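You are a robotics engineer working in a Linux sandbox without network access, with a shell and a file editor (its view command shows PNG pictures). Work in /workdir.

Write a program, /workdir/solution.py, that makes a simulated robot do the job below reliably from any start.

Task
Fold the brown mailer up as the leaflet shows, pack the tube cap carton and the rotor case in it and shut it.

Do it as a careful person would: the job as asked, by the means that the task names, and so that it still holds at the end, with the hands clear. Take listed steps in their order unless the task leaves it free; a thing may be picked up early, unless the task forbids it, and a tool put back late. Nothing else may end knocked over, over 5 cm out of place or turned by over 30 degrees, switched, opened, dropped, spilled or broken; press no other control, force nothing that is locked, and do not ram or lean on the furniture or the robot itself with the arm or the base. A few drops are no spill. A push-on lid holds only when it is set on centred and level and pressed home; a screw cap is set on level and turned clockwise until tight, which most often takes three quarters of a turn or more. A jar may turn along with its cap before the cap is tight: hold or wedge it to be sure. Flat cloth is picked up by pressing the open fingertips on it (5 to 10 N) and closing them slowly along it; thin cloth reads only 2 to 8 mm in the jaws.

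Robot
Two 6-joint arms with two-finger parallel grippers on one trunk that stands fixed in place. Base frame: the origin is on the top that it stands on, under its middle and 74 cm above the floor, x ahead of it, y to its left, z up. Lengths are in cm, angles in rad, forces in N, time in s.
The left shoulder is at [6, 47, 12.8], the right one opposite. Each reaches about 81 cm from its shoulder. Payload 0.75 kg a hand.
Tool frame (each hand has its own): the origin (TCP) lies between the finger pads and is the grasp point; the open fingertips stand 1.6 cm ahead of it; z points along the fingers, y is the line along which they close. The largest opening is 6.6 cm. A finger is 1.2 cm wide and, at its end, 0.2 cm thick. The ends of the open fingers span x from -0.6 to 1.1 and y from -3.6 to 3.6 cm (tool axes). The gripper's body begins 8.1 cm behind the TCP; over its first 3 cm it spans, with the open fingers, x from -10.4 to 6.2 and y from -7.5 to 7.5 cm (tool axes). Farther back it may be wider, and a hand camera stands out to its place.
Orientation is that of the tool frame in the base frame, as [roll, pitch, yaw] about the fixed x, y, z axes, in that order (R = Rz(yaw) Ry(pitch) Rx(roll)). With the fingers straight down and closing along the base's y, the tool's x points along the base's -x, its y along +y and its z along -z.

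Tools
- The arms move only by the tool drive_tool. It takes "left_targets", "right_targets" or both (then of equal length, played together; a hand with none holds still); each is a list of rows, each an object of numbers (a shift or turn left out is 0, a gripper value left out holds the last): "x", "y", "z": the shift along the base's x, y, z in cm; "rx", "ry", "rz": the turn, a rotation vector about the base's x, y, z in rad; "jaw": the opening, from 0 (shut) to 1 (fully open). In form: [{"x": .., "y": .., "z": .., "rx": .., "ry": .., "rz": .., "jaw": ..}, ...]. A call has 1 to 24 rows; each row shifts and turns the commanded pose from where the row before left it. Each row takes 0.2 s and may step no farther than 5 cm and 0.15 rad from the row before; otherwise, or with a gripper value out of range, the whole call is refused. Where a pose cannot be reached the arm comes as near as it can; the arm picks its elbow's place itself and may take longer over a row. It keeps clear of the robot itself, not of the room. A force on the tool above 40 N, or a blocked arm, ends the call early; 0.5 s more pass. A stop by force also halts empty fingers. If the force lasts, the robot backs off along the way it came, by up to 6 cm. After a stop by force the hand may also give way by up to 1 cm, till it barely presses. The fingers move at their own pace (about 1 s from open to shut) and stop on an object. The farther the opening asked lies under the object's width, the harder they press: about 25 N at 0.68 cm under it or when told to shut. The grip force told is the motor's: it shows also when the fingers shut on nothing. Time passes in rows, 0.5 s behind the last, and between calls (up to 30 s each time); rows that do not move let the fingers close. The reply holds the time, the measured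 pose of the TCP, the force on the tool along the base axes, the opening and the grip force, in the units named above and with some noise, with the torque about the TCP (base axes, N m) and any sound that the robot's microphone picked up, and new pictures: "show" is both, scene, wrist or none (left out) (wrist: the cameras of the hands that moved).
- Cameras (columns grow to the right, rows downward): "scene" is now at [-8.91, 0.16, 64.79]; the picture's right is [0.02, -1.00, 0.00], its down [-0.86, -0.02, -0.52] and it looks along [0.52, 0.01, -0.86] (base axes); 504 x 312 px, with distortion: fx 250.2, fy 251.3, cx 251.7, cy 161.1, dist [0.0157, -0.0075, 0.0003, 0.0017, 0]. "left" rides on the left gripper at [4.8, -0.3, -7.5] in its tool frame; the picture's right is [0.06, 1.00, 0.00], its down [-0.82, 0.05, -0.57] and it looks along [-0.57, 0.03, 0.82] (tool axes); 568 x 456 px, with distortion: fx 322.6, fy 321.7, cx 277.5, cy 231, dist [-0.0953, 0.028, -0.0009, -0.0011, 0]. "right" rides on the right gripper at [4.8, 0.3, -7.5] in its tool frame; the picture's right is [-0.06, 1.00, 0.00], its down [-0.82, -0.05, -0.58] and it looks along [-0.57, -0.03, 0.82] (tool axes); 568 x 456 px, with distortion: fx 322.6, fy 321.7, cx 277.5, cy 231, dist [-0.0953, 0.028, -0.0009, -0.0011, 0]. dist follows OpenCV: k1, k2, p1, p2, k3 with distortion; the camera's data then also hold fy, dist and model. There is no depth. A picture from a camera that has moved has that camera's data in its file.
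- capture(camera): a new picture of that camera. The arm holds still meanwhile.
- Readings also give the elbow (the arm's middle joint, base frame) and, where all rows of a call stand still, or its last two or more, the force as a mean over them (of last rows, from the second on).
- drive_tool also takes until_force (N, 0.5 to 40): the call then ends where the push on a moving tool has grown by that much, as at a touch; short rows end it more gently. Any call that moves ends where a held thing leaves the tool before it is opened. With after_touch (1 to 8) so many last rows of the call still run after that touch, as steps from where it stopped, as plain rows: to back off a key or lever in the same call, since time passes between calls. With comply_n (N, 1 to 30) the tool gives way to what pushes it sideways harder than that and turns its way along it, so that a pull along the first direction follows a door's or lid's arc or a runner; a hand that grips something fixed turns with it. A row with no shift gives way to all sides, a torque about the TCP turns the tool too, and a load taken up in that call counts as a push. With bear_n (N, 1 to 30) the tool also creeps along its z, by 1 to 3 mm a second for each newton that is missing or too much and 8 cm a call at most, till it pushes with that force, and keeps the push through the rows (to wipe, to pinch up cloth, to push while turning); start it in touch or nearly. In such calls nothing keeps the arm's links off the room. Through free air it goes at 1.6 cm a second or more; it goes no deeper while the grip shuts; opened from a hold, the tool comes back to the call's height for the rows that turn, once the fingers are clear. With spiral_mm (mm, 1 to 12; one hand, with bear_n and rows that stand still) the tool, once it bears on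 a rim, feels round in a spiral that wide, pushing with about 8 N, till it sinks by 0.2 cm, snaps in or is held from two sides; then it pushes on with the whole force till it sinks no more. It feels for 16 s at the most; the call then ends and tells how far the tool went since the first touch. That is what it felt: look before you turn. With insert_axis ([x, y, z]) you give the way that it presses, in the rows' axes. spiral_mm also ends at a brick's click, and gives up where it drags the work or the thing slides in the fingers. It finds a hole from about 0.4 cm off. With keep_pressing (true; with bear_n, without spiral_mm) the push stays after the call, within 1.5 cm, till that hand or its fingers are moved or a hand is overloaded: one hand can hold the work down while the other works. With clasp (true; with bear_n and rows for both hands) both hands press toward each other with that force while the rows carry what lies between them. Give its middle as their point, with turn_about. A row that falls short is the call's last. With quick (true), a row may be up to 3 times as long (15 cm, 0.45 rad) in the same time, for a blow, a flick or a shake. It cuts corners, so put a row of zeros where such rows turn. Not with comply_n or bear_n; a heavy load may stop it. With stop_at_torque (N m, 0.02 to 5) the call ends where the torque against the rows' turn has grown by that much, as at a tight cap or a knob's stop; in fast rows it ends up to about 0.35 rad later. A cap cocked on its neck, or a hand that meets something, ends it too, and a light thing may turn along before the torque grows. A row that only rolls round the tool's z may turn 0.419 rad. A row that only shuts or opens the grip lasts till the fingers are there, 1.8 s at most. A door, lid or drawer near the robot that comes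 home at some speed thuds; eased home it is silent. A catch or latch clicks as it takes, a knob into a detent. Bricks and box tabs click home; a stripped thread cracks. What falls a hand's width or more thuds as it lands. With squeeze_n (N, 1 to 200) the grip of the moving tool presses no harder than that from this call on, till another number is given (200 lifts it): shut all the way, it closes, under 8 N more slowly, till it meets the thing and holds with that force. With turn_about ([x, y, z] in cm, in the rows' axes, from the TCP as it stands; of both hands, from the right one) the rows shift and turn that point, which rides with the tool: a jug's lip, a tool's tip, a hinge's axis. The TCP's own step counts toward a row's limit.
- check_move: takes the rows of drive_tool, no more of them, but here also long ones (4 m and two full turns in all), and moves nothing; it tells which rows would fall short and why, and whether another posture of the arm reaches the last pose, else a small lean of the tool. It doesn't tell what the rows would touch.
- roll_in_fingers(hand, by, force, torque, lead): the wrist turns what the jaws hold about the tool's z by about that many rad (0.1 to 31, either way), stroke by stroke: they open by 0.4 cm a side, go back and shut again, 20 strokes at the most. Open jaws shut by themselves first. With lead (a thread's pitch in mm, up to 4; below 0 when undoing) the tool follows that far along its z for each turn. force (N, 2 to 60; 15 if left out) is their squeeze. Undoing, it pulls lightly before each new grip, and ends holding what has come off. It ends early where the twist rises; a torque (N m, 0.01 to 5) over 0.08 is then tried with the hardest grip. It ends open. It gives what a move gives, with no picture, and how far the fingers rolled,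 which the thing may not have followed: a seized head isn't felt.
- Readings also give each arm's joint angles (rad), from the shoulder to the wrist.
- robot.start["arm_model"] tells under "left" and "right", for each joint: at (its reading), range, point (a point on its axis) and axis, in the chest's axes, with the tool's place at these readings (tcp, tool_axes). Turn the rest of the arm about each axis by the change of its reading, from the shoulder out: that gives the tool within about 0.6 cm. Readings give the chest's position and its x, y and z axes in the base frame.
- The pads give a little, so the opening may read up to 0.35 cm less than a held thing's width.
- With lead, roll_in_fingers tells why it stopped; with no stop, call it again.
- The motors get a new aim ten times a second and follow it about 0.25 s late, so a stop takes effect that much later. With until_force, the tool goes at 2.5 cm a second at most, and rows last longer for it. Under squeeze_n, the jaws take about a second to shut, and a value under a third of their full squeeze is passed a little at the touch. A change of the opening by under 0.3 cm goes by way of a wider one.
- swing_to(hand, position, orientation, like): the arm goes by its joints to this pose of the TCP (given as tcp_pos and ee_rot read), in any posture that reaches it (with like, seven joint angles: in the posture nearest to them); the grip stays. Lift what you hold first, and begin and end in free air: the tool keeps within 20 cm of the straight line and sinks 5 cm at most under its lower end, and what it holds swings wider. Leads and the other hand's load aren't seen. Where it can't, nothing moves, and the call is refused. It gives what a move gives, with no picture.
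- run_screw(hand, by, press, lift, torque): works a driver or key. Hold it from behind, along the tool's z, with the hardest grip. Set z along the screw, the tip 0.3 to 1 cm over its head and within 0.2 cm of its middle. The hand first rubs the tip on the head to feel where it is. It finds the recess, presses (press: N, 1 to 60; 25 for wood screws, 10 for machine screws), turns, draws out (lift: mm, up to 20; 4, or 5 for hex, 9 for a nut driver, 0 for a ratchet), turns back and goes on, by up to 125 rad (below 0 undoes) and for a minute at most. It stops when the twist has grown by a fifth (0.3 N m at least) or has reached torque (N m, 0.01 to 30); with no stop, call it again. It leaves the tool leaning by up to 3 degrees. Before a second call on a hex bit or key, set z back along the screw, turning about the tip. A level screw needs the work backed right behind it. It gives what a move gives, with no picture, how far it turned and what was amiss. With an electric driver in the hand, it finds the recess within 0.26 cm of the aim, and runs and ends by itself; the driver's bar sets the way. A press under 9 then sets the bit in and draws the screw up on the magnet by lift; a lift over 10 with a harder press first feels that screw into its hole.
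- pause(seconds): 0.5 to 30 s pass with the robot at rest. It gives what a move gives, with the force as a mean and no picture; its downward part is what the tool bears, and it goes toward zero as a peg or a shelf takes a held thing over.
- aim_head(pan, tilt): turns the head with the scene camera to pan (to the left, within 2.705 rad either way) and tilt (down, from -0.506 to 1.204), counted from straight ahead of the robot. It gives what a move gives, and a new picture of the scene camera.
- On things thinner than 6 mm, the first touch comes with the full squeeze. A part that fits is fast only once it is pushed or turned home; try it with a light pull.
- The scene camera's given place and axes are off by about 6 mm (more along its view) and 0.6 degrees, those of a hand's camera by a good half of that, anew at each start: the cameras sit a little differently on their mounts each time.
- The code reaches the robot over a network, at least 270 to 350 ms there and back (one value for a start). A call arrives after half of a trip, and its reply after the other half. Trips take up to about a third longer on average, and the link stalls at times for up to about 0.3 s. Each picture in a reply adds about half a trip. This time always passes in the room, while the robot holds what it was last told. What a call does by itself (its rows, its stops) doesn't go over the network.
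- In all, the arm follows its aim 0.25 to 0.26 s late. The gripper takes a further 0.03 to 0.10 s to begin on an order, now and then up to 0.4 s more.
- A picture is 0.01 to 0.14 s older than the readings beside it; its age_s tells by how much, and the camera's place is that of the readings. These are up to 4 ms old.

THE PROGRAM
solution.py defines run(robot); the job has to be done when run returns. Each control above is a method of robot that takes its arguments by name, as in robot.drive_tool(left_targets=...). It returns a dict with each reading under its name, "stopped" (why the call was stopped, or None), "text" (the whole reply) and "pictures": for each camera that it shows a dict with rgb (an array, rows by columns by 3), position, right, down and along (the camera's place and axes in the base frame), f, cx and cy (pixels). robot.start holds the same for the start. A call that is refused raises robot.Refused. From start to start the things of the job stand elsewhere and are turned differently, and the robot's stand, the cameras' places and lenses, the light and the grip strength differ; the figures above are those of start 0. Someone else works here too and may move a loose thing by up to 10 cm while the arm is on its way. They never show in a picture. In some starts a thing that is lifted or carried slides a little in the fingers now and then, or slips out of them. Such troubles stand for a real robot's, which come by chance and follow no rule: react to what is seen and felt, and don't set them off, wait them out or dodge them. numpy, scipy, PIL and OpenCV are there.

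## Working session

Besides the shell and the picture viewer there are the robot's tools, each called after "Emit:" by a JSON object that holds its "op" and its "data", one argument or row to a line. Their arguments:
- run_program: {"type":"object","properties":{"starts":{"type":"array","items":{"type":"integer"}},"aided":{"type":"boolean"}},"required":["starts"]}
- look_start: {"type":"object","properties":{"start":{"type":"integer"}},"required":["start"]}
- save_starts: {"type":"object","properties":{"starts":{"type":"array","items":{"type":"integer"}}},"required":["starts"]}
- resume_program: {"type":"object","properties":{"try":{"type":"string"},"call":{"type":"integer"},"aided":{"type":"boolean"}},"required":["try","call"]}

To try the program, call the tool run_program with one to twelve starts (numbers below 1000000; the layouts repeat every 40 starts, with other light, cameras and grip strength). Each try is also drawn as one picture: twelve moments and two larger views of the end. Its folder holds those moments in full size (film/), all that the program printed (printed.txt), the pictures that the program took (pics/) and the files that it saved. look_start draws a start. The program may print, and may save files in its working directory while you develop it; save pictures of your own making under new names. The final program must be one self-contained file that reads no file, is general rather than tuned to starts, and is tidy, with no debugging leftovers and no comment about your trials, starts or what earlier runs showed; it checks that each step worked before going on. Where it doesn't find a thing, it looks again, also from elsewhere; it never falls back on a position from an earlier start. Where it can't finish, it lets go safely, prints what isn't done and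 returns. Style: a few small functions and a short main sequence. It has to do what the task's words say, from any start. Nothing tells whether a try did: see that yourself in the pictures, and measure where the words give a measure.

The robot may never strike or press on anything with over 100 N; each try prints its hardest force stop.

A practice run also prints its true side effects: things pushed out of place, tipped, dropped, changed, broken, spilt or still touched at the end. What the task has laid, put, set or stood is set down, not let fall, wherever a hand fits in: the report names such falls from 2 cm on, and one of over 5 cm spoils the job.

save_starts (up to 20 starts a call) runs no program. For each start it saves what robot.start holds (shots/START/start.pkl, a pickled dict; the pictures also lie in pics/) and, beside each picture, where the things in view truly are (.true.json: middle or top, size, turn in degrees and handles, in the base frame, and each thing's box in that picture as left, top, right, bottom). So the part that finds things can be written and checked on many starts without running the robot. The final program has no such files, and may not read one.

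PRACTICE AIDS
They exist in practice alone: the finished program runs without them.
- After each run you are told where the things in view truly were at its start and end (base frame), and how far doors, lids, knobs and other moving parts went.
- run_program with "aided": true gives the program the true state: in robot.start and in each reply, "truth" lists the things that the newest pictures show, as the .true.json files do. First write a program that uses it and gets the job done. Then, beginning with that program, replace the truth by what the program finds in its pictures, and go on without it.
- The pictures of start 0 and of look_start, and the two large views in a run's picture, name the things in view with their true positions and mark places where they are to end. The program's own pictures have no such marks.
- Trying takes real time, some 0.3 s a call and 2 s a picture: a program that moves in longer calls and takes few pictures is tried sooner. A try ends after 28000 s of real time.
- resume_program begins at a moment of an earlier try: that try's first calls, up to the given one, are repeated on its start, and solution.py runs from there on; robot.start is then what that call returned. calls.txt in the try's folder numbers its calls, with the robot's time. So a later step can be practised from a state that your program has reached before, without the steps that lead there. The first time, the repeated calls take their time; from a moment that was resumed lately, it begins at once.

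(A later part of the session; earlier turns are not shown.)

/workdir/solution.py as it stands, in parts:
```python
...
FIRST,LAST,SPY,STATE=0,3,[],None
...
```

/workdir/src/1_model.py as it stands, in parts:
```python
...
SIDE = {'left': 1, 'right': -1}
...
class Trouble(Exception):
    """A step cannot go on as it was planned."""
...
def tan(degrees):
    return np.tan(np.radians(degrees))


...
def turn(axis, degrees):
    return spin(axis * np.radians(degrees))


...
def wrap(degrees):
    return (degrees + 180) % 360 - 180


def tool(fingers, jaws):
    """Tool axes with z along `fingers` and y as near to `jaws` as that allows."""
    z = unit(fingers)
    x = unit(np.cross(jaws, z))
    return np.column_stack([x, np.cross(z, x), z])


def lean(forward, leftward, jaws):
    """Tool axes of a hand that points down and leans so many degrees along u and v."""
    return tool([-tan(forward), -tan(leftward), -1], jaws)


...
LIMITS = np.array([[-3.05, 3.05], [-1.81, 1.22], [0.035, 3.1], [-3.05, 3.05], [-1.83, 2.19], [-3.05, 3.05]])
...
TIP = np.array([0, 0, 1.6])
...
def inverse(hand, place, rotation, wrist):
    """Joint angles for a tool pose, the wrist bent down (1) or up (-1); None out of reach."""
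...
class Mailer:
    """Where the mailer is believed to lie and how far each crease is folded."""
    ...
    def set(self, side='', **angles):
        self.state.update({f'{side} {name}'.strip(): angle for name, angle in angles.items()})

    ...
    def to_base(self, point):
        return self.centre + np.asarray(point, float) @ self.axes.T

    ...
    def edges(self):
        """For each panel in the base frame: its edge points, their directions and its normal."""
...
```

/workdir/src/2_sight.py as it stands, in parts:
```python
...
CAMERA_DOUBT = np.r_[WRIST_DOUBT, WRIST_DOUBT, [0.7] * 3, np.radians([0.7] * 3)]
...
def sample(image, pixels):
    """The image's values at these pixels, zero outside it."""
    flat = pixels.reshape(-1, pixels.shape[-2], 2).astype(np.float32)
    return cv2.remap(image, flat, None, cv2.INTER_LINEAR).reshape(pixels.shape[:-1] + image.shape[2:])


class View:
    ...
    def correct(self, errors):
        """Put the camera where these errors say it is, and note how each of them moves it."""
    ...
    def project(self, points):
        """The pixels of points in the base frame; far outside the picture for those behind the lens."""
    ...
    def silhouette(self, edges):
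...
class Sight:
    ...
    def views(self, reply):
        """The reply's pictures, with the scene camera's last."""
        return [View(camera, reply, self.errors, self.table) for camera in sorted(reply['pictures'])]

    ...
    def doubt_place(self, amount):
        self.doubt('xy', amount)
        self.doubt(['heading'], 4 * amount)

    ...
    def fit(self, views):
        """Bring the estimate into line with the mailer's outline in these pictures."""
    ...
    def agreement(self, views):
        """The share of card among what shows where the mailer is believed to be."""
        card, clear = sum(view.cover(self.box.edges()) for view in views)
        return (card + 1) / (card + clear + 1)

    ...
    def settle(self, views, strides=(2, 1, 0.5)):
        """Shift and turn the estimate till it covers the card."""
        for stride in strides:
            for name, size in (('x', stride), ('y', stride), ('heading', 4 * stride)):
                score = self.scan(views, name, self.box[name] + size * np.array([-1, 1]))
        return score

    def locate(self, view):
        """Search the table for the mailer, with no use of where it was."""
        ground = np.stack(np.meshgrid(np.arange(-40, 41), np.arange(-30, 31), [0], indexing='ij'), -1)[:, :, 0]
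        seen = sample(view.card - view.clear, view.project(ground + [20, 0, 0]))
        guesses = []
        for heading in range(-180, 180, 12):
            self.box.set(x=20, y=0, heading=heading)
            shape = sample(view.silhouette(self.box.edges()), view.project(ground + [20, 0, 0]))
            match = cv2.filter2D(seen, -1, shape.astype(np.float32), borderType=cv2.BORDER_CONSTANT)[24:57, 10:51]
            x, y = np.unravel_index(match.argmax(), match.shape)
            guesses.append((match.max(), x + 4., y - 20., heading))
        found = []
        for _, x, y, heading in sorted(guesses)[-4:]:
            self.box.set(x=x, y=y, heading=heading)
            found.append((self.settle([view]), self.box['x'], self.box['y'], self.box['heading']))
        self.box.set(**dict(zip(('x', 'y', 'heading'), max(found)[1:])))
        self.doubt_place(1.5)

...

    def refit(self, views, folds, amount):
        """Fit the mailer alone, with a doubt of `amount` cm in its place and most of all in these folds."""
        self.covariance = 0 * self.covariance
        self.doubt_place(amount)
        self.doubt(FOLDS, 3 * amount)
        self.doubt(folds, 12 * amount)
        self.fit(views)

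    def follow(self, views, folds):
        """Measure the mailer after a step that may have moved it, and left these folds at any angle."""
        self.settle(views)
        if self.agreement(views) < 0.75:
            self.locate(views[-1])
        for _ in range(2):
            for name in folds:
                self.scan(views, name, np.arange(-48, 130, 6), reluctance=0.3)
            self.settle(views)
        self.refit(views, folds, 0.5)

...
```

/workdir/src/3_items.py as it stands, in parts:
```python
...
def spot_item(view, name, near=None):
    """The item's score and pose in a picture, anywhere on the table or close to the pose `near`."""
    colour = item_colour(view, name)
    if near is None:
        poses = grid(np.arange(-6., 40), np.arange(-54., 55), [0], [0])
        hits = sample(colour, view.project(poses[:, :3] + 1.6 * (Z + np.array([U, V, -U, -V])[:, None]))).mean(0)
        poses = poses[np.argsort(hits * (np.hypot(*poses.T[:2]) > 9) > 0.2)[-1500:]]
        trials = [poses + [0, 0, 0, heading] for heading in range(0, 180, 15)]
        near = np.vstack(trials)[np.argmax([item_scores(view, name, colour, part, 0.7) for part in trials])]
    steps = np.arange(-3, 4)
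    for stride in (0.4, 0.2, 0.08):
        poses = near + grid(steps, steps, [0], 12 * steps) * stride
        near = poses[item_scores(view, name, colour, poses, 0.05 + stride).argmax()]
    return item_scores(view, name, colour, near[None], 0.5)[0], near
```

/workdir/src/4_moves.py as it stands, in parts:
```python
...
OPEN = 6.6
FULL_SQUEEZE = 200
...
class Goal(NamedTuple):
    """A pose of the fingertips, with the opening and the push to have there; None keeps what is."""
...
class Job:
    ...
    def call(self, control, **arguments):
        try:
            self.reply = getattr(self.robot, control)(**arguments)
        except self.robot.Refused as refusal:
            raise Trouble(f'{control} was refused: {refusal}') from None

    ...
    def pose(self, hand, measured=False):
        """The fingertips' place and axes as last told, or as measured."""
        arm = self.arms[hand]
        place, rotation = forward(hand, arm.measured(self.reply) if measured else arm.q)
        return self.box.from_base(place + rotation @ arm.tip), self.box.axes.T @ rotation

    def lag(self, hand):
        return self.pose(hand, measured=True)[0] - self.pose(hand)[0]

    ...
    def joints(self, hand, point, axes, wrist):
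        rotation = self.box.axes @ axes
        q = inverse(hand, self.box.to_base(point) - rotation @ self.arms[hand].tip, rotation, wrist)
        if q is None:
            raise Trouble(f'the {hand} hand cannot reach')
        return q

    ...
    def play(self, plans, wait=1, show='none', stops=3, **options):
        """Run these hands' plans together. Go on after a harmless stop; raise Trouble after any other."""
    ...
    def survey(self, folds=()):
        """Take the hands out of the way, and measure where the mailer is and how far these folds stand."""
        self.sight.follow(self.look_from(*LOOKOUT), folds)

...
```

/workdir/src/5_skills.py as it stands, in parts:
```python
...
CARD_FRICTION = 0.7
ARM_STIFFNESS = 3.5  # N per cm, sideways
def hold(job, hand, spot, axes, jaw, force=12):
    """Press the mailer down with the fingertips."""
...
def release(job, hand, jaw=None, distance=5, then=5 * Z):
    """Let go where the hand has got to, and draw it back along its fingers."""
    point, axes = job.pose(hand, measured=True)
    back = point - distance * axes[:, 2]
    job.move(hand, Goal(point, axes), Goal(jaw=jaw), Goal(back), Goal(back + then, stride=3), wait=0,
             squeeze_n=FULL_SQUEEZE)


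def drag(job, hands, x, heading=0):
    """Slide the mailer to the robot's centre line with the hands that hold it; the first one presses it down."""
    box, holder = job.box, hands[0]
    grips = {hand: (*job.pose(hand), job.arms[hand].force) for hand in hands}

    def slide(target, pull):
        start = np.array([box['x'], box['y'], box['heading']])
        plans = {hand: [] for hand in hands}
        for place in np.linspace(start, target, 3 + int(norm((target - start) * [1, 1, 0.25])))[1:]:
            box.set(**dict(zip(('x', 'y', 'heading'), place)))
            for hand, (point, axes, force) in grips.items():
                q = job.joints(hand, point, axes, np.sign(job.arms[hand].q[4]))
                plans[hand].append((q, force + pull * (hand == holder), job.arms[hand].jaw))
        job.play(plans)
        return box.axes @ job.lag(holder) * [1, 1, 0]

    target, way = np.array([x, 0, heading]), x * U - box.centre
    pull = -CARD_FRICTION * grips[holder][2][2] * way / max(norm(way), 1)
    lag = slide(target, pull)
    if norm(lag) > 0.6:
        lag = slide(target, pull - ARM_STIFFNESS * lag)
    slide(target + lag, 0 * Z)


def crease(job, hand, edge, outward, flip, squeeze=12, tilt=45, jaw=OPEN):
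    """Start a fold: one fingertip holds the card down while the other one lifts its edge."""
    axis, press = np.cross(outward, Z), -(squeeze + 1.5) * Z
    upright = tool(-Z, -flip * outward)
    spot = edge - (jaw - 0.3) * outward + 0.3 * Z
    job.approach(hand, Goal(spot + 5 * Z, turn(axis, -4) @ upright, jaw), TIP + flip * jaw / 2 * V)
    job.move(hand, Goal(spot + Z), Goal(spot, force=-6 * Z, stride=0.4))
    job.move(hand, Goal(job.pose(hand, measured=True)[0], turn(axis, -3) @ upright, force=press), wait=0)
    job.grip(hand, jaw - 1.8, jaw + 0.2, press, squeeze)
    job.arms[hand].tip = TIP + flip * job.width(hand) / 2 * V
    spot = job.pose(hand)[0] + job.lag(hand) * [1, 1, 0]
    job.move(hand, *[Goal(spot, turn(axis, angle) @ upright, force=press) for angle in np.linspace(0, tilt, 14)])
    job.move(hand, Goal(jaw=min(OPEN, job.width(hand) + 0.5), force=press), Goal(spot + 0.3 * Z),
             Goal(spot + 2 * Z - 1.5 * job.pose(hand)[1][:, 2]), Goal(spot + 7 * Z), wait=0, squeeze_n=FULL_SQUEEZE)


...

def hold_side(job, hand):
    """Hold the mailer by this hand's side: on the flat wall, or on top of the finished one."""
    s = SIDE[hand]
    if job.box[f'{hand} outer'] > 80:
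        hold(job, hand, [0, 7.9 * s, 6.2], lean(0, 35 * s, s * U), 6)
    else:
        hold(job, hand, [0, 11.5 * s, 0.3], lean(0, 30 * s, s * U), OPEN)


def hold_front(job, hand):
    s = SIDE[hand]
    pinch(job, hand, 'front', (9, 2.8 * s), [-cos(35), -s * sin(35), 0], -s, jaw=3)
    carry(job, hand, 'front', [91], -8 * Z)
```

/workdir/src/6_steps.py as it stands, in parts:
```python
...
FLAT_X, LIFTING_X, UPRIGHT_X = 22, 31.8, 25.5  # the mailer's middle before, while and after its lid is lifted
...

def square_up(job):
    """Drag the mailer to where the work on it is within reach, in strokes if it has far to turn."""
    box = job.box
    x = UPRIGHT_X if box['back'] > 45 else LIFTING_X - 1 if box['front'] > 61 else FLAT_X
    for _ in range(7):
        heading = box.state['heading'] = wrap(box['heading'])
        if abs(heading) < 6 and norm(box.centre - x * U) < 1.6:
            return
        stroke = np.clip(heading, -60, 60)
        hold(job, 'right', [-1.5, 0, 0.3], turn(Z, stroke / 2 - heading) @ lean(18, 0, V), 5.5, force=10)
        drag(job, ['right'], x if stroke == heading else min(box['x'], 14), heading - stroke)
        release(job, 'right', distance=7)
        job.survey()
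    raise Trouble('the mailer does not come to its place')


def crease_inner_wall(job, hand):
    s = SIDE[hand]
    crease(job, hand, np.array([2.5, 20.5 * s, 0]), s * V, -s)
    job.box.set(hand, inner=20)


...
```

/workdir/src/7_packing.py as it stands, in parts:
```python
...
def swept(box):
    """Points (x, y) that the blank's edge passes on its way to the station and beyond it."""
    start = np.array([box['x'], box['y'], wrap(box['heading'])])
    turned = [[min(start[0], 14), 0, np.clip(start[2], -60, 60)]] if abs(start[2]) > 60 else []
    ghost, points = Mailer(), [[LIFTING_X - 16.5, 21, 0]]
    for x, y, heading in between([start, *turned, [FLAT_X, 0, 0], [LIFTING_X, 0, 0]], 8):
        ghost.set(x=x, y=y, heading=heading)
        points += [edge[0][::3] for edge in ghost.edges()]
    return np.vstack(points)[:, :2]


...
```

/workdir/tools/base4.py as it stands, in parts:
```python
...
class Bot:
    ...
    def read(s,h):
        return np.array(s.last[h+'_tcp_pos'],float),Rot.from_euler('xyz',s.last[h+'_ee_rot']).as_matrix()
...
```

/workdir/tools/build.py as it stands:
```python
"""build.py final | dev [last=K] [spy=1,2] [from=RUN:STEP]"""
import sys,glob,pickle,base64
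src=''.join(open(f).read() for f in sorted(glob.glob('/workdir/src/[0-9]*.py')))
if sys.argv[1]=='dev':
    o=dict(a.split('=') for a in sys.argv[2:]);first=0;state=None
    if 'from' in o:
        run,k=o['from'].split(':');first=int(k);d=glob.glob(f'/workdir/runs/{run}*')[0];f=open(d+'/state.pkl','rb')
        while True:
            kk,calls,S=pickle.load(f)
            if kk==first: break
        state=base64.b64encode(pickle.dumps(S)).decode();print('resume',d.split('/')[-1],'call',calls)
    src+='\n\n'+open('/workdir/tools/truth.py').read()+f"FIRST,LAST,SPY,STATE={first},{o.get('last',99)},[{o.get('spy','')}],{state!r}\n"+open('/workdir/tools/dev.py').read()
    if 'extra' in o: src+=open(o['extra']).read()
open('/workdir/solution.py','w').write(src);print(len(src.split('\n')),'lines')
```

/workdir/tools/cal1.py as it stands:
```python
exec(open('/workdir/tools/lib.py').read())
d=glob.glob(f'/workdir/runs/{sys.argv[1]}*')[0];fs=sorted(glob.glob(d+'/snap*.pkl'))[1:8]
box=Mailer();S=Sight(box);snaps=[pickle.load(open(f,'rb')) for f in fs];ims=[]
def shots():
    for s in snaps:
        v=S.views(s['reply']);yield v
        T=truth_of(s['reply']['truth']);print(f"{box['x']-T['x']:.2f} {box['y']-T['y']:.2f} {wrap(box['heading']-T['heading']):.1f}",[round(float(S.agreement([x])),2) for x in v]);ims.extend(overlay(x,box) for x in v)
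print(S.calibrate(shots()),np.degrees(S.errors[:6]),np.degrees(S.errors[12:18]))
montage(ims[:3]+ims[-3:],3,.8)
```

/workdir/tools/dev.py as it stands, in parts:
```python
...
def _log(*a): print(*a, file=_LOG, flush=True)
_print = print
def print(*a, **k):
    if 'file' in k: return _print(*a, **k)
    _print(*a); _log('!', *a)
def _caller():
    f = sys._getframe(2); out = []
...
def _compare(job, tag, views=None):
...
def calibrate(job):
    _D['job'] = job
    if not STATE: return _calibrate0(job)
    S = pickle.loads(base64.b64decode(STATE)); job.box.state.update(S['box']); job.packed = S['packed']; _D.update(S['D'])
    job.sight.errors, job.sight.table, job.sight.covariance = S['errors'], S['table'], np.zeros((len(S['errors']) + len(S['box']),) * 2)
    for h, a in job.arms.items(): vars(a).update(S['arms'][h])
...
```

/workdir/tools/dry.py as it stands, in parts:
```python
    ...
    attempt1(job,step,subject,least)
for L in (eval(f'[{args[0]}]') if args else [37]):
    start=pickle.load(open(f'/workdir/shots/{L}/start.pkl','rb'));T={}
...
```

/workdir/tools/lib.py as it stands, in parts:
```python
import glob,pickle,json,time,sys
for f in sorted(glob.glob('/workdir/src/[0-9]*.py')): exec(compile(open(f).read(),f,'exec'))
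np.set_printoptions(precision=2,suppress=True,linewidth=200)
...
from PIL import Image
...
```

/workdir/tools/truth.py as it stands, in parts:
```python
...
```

```bash
cd /workdir && python3 - <<'E'
def sub(p,a,b):
    s=open(p).read();assert s.count(a)==1,(p,a,s.count(a));open(p,'w').write(s.replace(a,b))
def cut(p,a,z,b):
    s=open(p).read();i=s.index(a);j=s.index(z,i);open(p,'w').write(s[:i]+b+s[j:])
cut('src/5_skills.py','def drag(','def crease(','''def drag(job, hands, x, heading=0):
    """Slide the mailer to the robot's centre line with the hands that hold it."""
    box, there = job.box, Mailer()
    there.set(x=x, heading=heading)
    points, axes = zip(*map(job.pose, hands))
    forces = np.array([job.arms[hand].force for hand in hands])

    def slide(target, pulls):
        start, plans = np.array([box['x'], box['y'], box['heading']]), {hand: [] for hand in hands}
        for place in np.linspace(start, target, 3 + int(norm((target - start) * [1, 1, 0.25])))[1:]:
            box.set(**dict(zip(('x', 'y', 'heading'), place)))
            for hand, *pose, force in zip(hands, points, axes, forces + pulls):
                arm = job.arms[hand]
                plans[hand].append((job.joints(hand, *pose, np.sign(arm.q[4])), force, arm.jaw))
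        job.play(plans)
        return np.array([box.axes @ job.lag(hand) for hand in hands]) * [1, 1, 0]

    target, ways = np.array([x, 0, heading]), there.to_base(points) - box.to_base(points)
    pulls = CARD_FRICTION * (-forces[:, 2:]).clip(0) * ways / norm(ways, axis=1, keepdims=True).clip(1)
    lags = slide(target, pulls)
    if abs(lags).max() > 0.6:
        lags = slide(target, pulls - ARM_STIFFNESS * lags)
    slide(target + lags.mean(0), 0)


''')
cut('src/5_skills.py','def hold_side(','def hold_front(','''def hold_side(job, hand, yaw=0, force=12):
    """Hold the mailer by this hand's side: on the flat wall, or on top of the finished one."""
    s, across = SIDE[hand], turn(Z, yaw)
    if job.box[f'{hand} outer'] > 80:
        hold(job, hand, [0, 7.9 * s, 6.2], lean(0, 35 * s, s * U), 6, force)
    else:
        hold(job, hand, across @ [0, (10 if yaw else 11.5) * s, 0.3], across @ lean(0, 30 * s, s * U), OPEN, force)


''')
cut('src/6_steps.py','def square_up(','def crease_inner_wall(','''def square_up(job):
    """Drag the mailer to where the work on it is within reach, in strokes if it has far to turn."""
    box = job.box
    x = UPRIGHT_X if box['back'] > 45 else LIFTING_X - 1 if box['front'] > 61 else FLAT_X
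    for _ in range(6):
        heading = box.state['heading'] = wrap(box['heading'])
        half_raised = any(20 < box[f'{side} outer'] < 80 for side in SIDE)
        if half_raised or (abs(heading) < 6 and norm(box.centre - x * U) < 1.6):
            return
        stroke = np.clip(heading, -64, 64)
        for hand in SIDE:
            hold_side(job, hand, np.clip(heading, -32, 32) - heading, force=8)
        drag(job, list(SIDE), x if stroke == heading else min(box['x'], 14), heading - stroke)
        for hand in SIDE:
            release(job, hand)
        job.survey()
    raise Trouble('the mailer does not come to its place')


''')
sub('src/7_packing.py',"np.clip(start[2], -60, 60)]] if abs(start[2]) > 60","np.clip(start[2], -64, 64)]] if abs(start[2]) > 64")
cut('src/2_sight.py','    def locate(','    def refit(','''    def locate(self, views):
        """Search the whole table for a place where the mailer covers more card than it does now."""
        box, scene = self.box, views[-1]
        pixels = scene.project(np.stack(np.meshgrid(np.arange(-20, 61), np.arange(-30, 31), 0, indexing='ij'), -1)[:, :, 0])
        seen = sample(scene.card - scene.clear, pixels)
        found, guesses = [(self.settle(views) + 10, box['x'], box['y'], box['heading'])], []
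        for heading in range(-180, 180, 12):
            box.set(x=20, y=0, heading=heading)
            shape = sample(scene.silhouette(box.edges()), pixels).astype(np.float32)
            match = cv2.filter2D(seen, -1, shape, borderType=cv2.BORDER_CONSTANT)[24:57, 10:51]
            x, y = np.unravel_index(match.argmax(), match.shape)
            guesses.append((match.max(), x + 4., y - 20., heading))
        for _, x, y, heading in sorted(guesses)[-4:]:
            box.set(x=x, y=y, heading=heading)
            found.append((self.settle(views), box['x'], box['y'], box['heading']))
        box.set(**dict(zip(('x', 'y', 'heading'), max(found)[1:])))
        self.doubt_place(1.5)

    def calibrate(self, shots):
        """Learn the cameras' errors from several sets of views of the flat blank; tell whether they agree."""
        self.errors = np.zeros(len(CAMERA_DOUBT))
        self.covariance = np.diag(np.r_[CAMERA_DOUBT, np.zeros(len(self.box.state))] ** 2)
        usual = np.inf
        for *wrists, scene in shots:
            if self.agreement([scene]) < usual - 0.04:
                self.locate([scene])
                self.fit([scene])
            self.fit(wrists)
            scene.correct(self.errors)
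            usual = self.agreement([scene])
        return min(usual, self.agreement(wrists)) > 0.8

''')
sub('src/2_sight.py',"""        self.settle(views)
        if self.agreement(views) < 0.75:
            self.locate(views[-1])
        for _""","""        if self.agreement(views) < 0.88:
            self.locate(views)
        for _""")
sub('src/3_items.py',"""        hits = sample(colour, view.project(poses[:, :3] + 1.6 * (Z + np.array([U, V, -U, -V])[:, None]))).mean(0)
        poses = poses[np.argsort(hits * (np.hypot(*poses.T[:2]) > 9) > 0.2)[-1500:]]
""","""        poses = poses[norm(poses, axis=1) > 12]
        hits = sample(colour, view.project(poses[:, :3] + 1.6 * (Z + np.array([U, V, -U, -V])[:, None]))).mean(0)
        poses = poses[np.argsort(hits > 0.2)[-1500:]]
""")
sub('tools/dev.py',"    _print(*a); _log('!', *a)\n","    _log('!', *[str(x)[:200] for x in a]); _D['troubles'] = _D.get('troubles', 0) + 1\n    if _D['troubles'] >= TROUBLES and 'job' in _D and not str(a[0]).startswith('The mailer is'):\n        _D['job'].call('drive_tool', left_targets=[{}], right_targets=[{}], show='both'); _compare(_D['job'], 'abort'); raise SystemExit\n")
sub('tools/dev.py',"_D.update(S['D'])","_D.update(S['D'], troubles=0)")
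sub('tools/build.py',"FIRST,LAST,SPY,STATE={first},","TROUBLES,FIRST,LAST,SPY,STATE={o.get('troubles',2)},{first},")
sub('tools/dry.py',"for L in (eval","for L in (eval")
E
python3 tools/cal1.py 060_start15 | tail -2; time python3 tools/dry.py 'range(40)' -q -s -f 2>&1 | head -5;  time python3 tools/dry.py '*range(40)' -q -s -f | grep -v 'folded' | tr '\n' ' ' | sed 's/layout/\nL/g' | cut -c1-400 | awk 'NF>2'
```

```text
0.10 -0.08 0.5 [0.98, 0.98, 0.94]
True [-0.23  0.48 -0.99 -0.78  2.29 -3.05] [ 0.57  0.98 -0.71 -2.64  0.17 -1.28]
Traceback (most recent call last):
  File "/workdir/tools/dry.py", line 88, in <module>
    start=pickle.load(open(f'/workdir/shots/{L}/start.pkl','rb'));T={}
                      ~~~~^^^^^^^^^^^^^^^^^^^^^^^^^^^^^^^^^^^^^^
FileNotFoundError: [Errno 2] No such file or directory: '/workdir/shots/range(0, 40)/start.pkl'
L 0 58  slide:40<drag:45<square_up:37 l {q5: 0.8} 
L 1    put case (26.2, -25.6) -> [ 26. -30.] 
L 2    put carton (18.8, 25.7) -> [19. 29.]    put case (32.5, -26.9) -> [ 26. -31.] 
L 3 50  hold:13<hold_side:126<square_up:36 l {q5: 0.8} 58  slide:40<drag:45<square_up:37 l {q5: 0.8} 
L 5 50  hold:13<hold_side:126<square_up:36 l {q5: 0.9} 
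L 6    put carton (1.7, 22.1) -> [ 0. 24.]    put case (27.3, -23.2) -> [ 26. -30.] 
L 8    put case (14.6, -25.7) -> [ 13. -28.] 82  slide:40<drag:45<square_up:37 l {q5: 0.8} 
L 9 58  slide:40<drag:45<square_up:37 r {q5: 0.7} 
L 10 50  hold:13<hold_side:126<square_up:36 l {q5: 0.9} 57  slide:40<drag:45<square_up:37 l {q5: 0.8} 
L 11    put carton (13.9, 28.9) -> [12. 30.] 
L 12    put carton (16.7, 20.4) -> [17. 30.]    put case (21.9, -24.5) -> [ 22. -30.] 109  slide:40<drag:45<square_up:37 r {q5: 0.7} 
L 13    put carton (14.9, 26.1) -> [15. 30.] 81  slide:40<drag:45<square_up:37 l {q5: 0.8} 
L 14 58  slide:40<drag:45<square_up:37 l {q5: 0.8} 
L 15 47  approach:165<hold:12<hold_side:126 l {post: -1.8} 51  hold:13<hold_side:126<square_up:36 l {post: -1.8} 58  slide:40<drag:45<square_up:37 l {post: -0.7, q5: 0.9} 58  slide:40<drag:45<square_up:37 r {q5: 0.7} 84  slide:40<drag:45<square_up:37 l {q5: 0.8} 84  slide:40<drag:45<square_up:37 r {q5: 0.8} 109  slide:40<drag:45<square_up:37 l {q5: 0.8} 109  slide:40<drag:45<square_up:37 r {q5: 1.
L 16 57  slide:40<drag:45<square_up:37 r {q5: 0.9} 
L 17    put carton (24.7, 17.6) -> [25. 30.] 79  hold:13<hold_side:126<square_up:36 r {q5: 0.8} 81  slide:40<drag:45<square_up:37 r {q5: 0.7} 
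L 19 50  hold:13<hold_side:126<square_up:36 l {q5: 0.9} 58  slide:40<drag:45<square_up:37 l {q5: 0.9} 
L 20 55  hold:13<hold_side:126<square_up:36 r {q5: 0.9} 57  slide:40<drag:45<square_up:37 r {q5: 1.0} 
L 21 57  slide:40<drag:45<square_up:37 r {q5: 0.9} 
L 23    put case (12.6, 24.0) -> [19. 33.] 83  slide:40<drag:45<square_up:37 l {q5: 0.9} 83  slide:40<drag:45<square_up:37 r {q5: 0.6} 108  slide:40<drag:45<square_up:37 l {q5: 0.8} 108  slide:40<drag:45<square_up:37 r {q5: 0.8} 134  slide:40<drag:45<square_up:37 l {q5: 0.9} 134  slide:40<drag:45<square_up:37 r {q5: 0.8} 138  slide:40<drag:48<square_up:37 l {q5: 0.9} 140  release:22<square_up:39 l
L 24    put case (24.4, -24.4) -> [ 24. -30.] 81  slide:40<drag:45<square_up:37 l {q5: 0.8} 
L 25    put case (4.2, -16.1) -> [  4. -21.] 
L 26    put case (19.9, -29.7) -> [ 22. -32.] 79  hold:13<hold_side:126<square_up:36 r {q5: 1.0} 
L 27    put case (22.1, -26.9) -> [ 22. -30.] 80  slide:40<drag:45<square_up:37 r {q5: 0.9} 
L 29 54  hold:13<hold_side:126<square_up:36 r {q5: 1.0} 57  slide:40<drag:45<square_up:37 r {q5: 1.0} 
L 30    put carton (19.4, -28.1) -> [ 22. -34.] 81  slide:40<drag:45<square_up:37 l {q5: 0.8} 81  slide:40<drag:45<square_up:37 r {q5: 0.8} 107  slide:40<drag:45<square_up:37 l {q5: 0.8} 107  slide:40<drag:45<square_up:37 r {q5: 0.8} 131  slide:40<drag:45<square_up:37 l {q5: 0.8} 
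L 32 58  slide:40<drag:45<square_up:37 r {q5: 0.8} 
L 33    put case (18.4, -26.0) -> [ 18. -29.] 
L 34 50  hold:13<hold_side:126<square_up:36 l {q5: 0.6} 57  slide:40<drag:45<square_up:37 l {q5: 0.6} 
L 35 58  slide:40<drag:45<square_up:37 l {q5: 0.7} 
L 38 47  approach:165<hold:12<hold_side:126 l {post: 0.4} 51  hold:13<hold_side:126<square_up:36 l {post: 0.4} 58  slide:40<drag:45<square_up:37 l {q5: 1.0} 
L 39 47  approach:165<hold:12<hold_side:126 l {post: 0.7} 51  hold:13<hold_side:126<square_up:36 l {post: 0.7} 58  slide:40<drag:45<square_up:37 l {q5: 0.8} 
real	0m0.440s
user	0m0.500s
sys	0m0.058s

real	0m33.035s
user	0m30.067s
sys	0m0.825s
```

```bash
cd /workdir && cat > tools/ed.py <<'E'
def sub(p,a,b):
    p='/workdir/'+p;s=open(p).read();assert s.count(a)==1,(p,a,s.count(a));open(p,'w').write(s.replace(a,b))
def cut(p,a,z,b):
    p='/workdir/'+p;s=open(p).read();i=s.index(a);j=s.index(z,i) if z else len(s);open(p,'w').write(s[:i]+b+s[j:])
E
python3 - <<'E'
exec(open('/workdir/tools/ed.py').read())
cut('src/5_skills.py','def hold_side(','def hold_front(','''def hold_side(job, hand):
    """Hold the mailer by this hand's side: on the flat wall, or on top of the finished one."""
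    s = SIDE[hand]
    if job.box[f'{hand} outer'] > 80:
        hold(job, hand, [0, 7.9 * s, 6.2], lean(0, 35 * s, s * U), 6)
    else:
        hold(job, hand, [0, 11.5 * s, 0.3], lean(0, 30 * s, s * U), OPEN)


''')
sub('src/6_steps.py','''        stroke = np.clip(heading, -64, 64)
        for hand in SIDE:
            hold_side(job, hand, np.clip(heading, -32, 32) - heading, force=8)
''','''        stroke, yaw = np.clip(heading, -64, 64), np.clip(heading, -32, 32) - heading
        for hand, s in SIDE.items():
            if box[f'{hand} outer'] > 80:
                hold_side(job, hand)
            else:
                spot = [0, (10 if yaw else 11.5) * s, 0.3]
                hold(job, hand, turn(Z, yaw) @ spot, turn(Z, yaw) @ lean(20, 20 * s, s * U), 0, force=8)
''')
E
python3 tools/dry.py '*range(40)' -q -s -f | grep -v -E 'folded|put' | tr '\n' ' ' | sed 's/layout/\nL/g' | cut -c1-300 | awk 'NF>2'; python3 tools/dry.py 15 -q | cut -c1-100 | head -8;  for o in 1.2,1.2,6 -1.2,-1.2,-6 1.2,-1.2,6 -1.2,1.2,-6; do echo $o; python3 tools/dry.py 37 $o -q -f | cut -c1-120; done
```

```text
layout 15
285  carry:115<fold_back_wall:79 r {B:lid: 0.9}
288  release:22<fold_back_wall:80 r {B:lid: 0.9}
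295  carry:115<fold_back_wall:82 l {B:Linn: 0.3}
321  carry:115<fold_ears:94 l {hand: 0.6, B:lid: 0.5}
321  carry:115<fold_ears:94 r {hand: 0.6}
389  carry:115<fold_ears:94 r {hand: 0.6, B:lid: 0.5}
389  carry:115<fold_ears:94 l {hand: 0.6}
1.2,1.2,6
layout 37
154  crease:63<crease_wing:67 l {lim: 0.9}
296  carry:115<fold_ears:94 r {lim: 0.6}
The mailer is folded, packed and shut.
-1.2,-1.2,-6
layout 37
292  pinch:98<fold_ears:93 r {q5: 1.0}
294  pinch:99<fold_ears:93 r {q5: 1.0}
699  approach:165<shut_lid:252 r {post: 0.3}
707  shut_lid:253 r {post: 0.4}
The mailer is folded, packed and shut.
1.2,-1.2,6
layout 37
crease_wing (left): the left hand cannot reach.
The left hand could not draw back: the left hand cannot reach.
crease_wing (left): the left hand cannot reach.
The left hand could not draw back: the left hand cannot reach.
crease_wing (left): the left hand cannot reach.
The left hand could not draw back: the left hand cannot reach.
Stopped: crease_wing (left) failed three times. Not done: crease_wing (left), fold_back_wall (left), fold_ears (left), f
-1.2,1.2,-6
layout 37
227  carry:115<fold_ears:94 l {lim: 0.9}
572 swing swing:116<approach:165<fold_wing:224 l {base: -0.5, lim: 0.9}
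575  approach:165<fold_wing:224 l {base: -0.5, lim: 0.9}
576  fold_wing:225 l {base: 1.0}
602  approach:165<pinch:97<fold_wing:220 r {post: 0.7}
605  pinch:98<fold_wing:220 r {post: 0.5}
607  pinch:99<fold_wing:220 r {post: 0.5}
608  carry:115<fold_wing:221 r {post: 0.7}
701  approach:165<shut_lid:252 r {post: 0.1}
708  shut_lid:253 r {post: 0.3}
The mailer is folded, packed and shut.
```

```bash
cd /workdir && python3 - <<'E'
exec(open('/workdir/tools/lib.py').read())
for off in ([0,0,0],[1.2,-1.2,6],[1.2,-1.2,0],[0,0,6]):
  for slant in (0,10,-10,20):
    b=Mailer();b.set(x=30.8+off[0],y=off[1],heading=off[2]);out=[]
    for a in (0,42):
        R=b.axes@turn(U,a)@tool(-Z-tan(slant)*U,V);p=b.to_base([-16.8,6.8,.3])-R@(TIP-2.8*V)
        L=LIMITS.copy();LIMITS[:]=[-9,9];out.append(inverse('left',p,R,1));LIMITS[:]=L
    print(off,slant,*out)
E
```

```text
[0, 0, 0] 0 [ 1.36  0.29  1.93 -0.    0.93  1.36] [ 1.42  0.79  1.18 -0.11  1.9   1.42]
[0, 0, 0] 10 [1.27 0.32 1.89 0.2  0.99 1.15] [1.35 0.81 1.15 0.03 1.94 1.42]
[0, 0, 0] -10 [ 1.46  0.28  1.96 -0.22  0.9   1.6 ] [ 1.49  0.77  1.23 -0.24  1.86  1.44]
[0, 0, 0] 20 [1.18 0.37 1.84 0.36 1.09 0.98] [1.28 0.83 1.13 0.16 1.96 1.42]
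[1.2, -1.2, 6] 0 [ 1.37  0.37  1.8  -0.    0.98  1.47] [ 1.39  0.92  0.93 -0.05  2.03  1.49]
[1.2, -1.2, 6] 10 [1.28 0.39 1.78 0.2  1.02 1.27] [1.33 0.93 0.91 0.09 2.04 1.51]
[1.2, -1.2, 6] -10 [ 1.46  0.37  1.81 -0.21  0.97  1.68] [ 1.46  0.9   0.96 -0.2   2.    1.48]
[1.2, -1.2, 6] 20 [1.2  0.43 1.75 0.38 1.09 1.1 ] [1.26 0.94 0.92 0.24 2.05 1.53]
[1.2, -1.2, 0] 0 [ 1.34  0.33  1.87 -0.    0.95  1.34] [ 1.4   0.84  1.08 -0.12  1.95  1.4 ]
[1.2, -1.2, 0] 10 [1.25 0.36 1.82 0.19 1.02 1.14] [1.33 0.86 1.04 0.02 1.99 1.4 ]
[1.2, -1.2, 0] -10 [ 1.43  0.31  1.9  -0.22  0.92  1.56] [ 1.47  0.81  1.14 -0.26  1.9   1.41]
[1.2, -1.2, 0] 20 [1.17 0.41 1.77 0.36 1.12 0.98] [1.27 0.89 1.02 0.15 2.02 1.41]
[0, 0, 6] 0 [ 1.39  0.33  1.86 -0.    0.95  1.5 ] [ 1.41  0.86  1.05 -0.04  1.97  1.52]
[0, 0, 6] 10 [1.3  0.35 1.84 0.21 0.99 1.29] [1.34 0.86 1.04 0.1  1.98 1.52]
[0, 0, 6] -10 [ 1.49  0.33  1.87 -0.21  0.96  1.72] [ 1.48  0.85  1.07 -0.18  1.95  1.51]
[0, 0, 6] 20 [1.21 0.39 1.82 0.39 1.06 1.1 ] [1.28 0.87 1.05 0.24 1.98 1.53]
```

```bash
cd /workdir && python3 - <<'E'
exec(open('/workdir/tools/ed.py').read())
sub('src/5_skills.py','''             Goal(spot + 2 * Z - 1.5 * job.pose(hand)[1][:, 2]), Goal(spot + 7 * Z), wait=0, squeeze_n=FULL_SQUEEZE)''','''             Goal(spot + 2 * Z - 1.5 * job.pose(hand)[1][:, 2]), Goal(spot + 8 * Z, turn(axis, 20) @ upright),
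             wait=0, squeeze_n=FULL_SQUEEZE)''')
E
python3 tools/dry.py 37 1.2,-1.2,6 -q -f | cut -c1-120; python3 tools/build.py dev last=8 troubles=2
```

```text
layout 37
152  crease:63<crease_wing:67 l {lim: 0.4}
293  carry:116<fold_ears:94 r {lim: 0.5}
612 swing swing:116<approach:165<fold_wing:224 r {base: -0.2, lim: 0.7}
615  approach:165<fold_wing:224 r {base: -0.2, lim: 0.7}
The mailer is folded, packed and shut.
1435 lines
```

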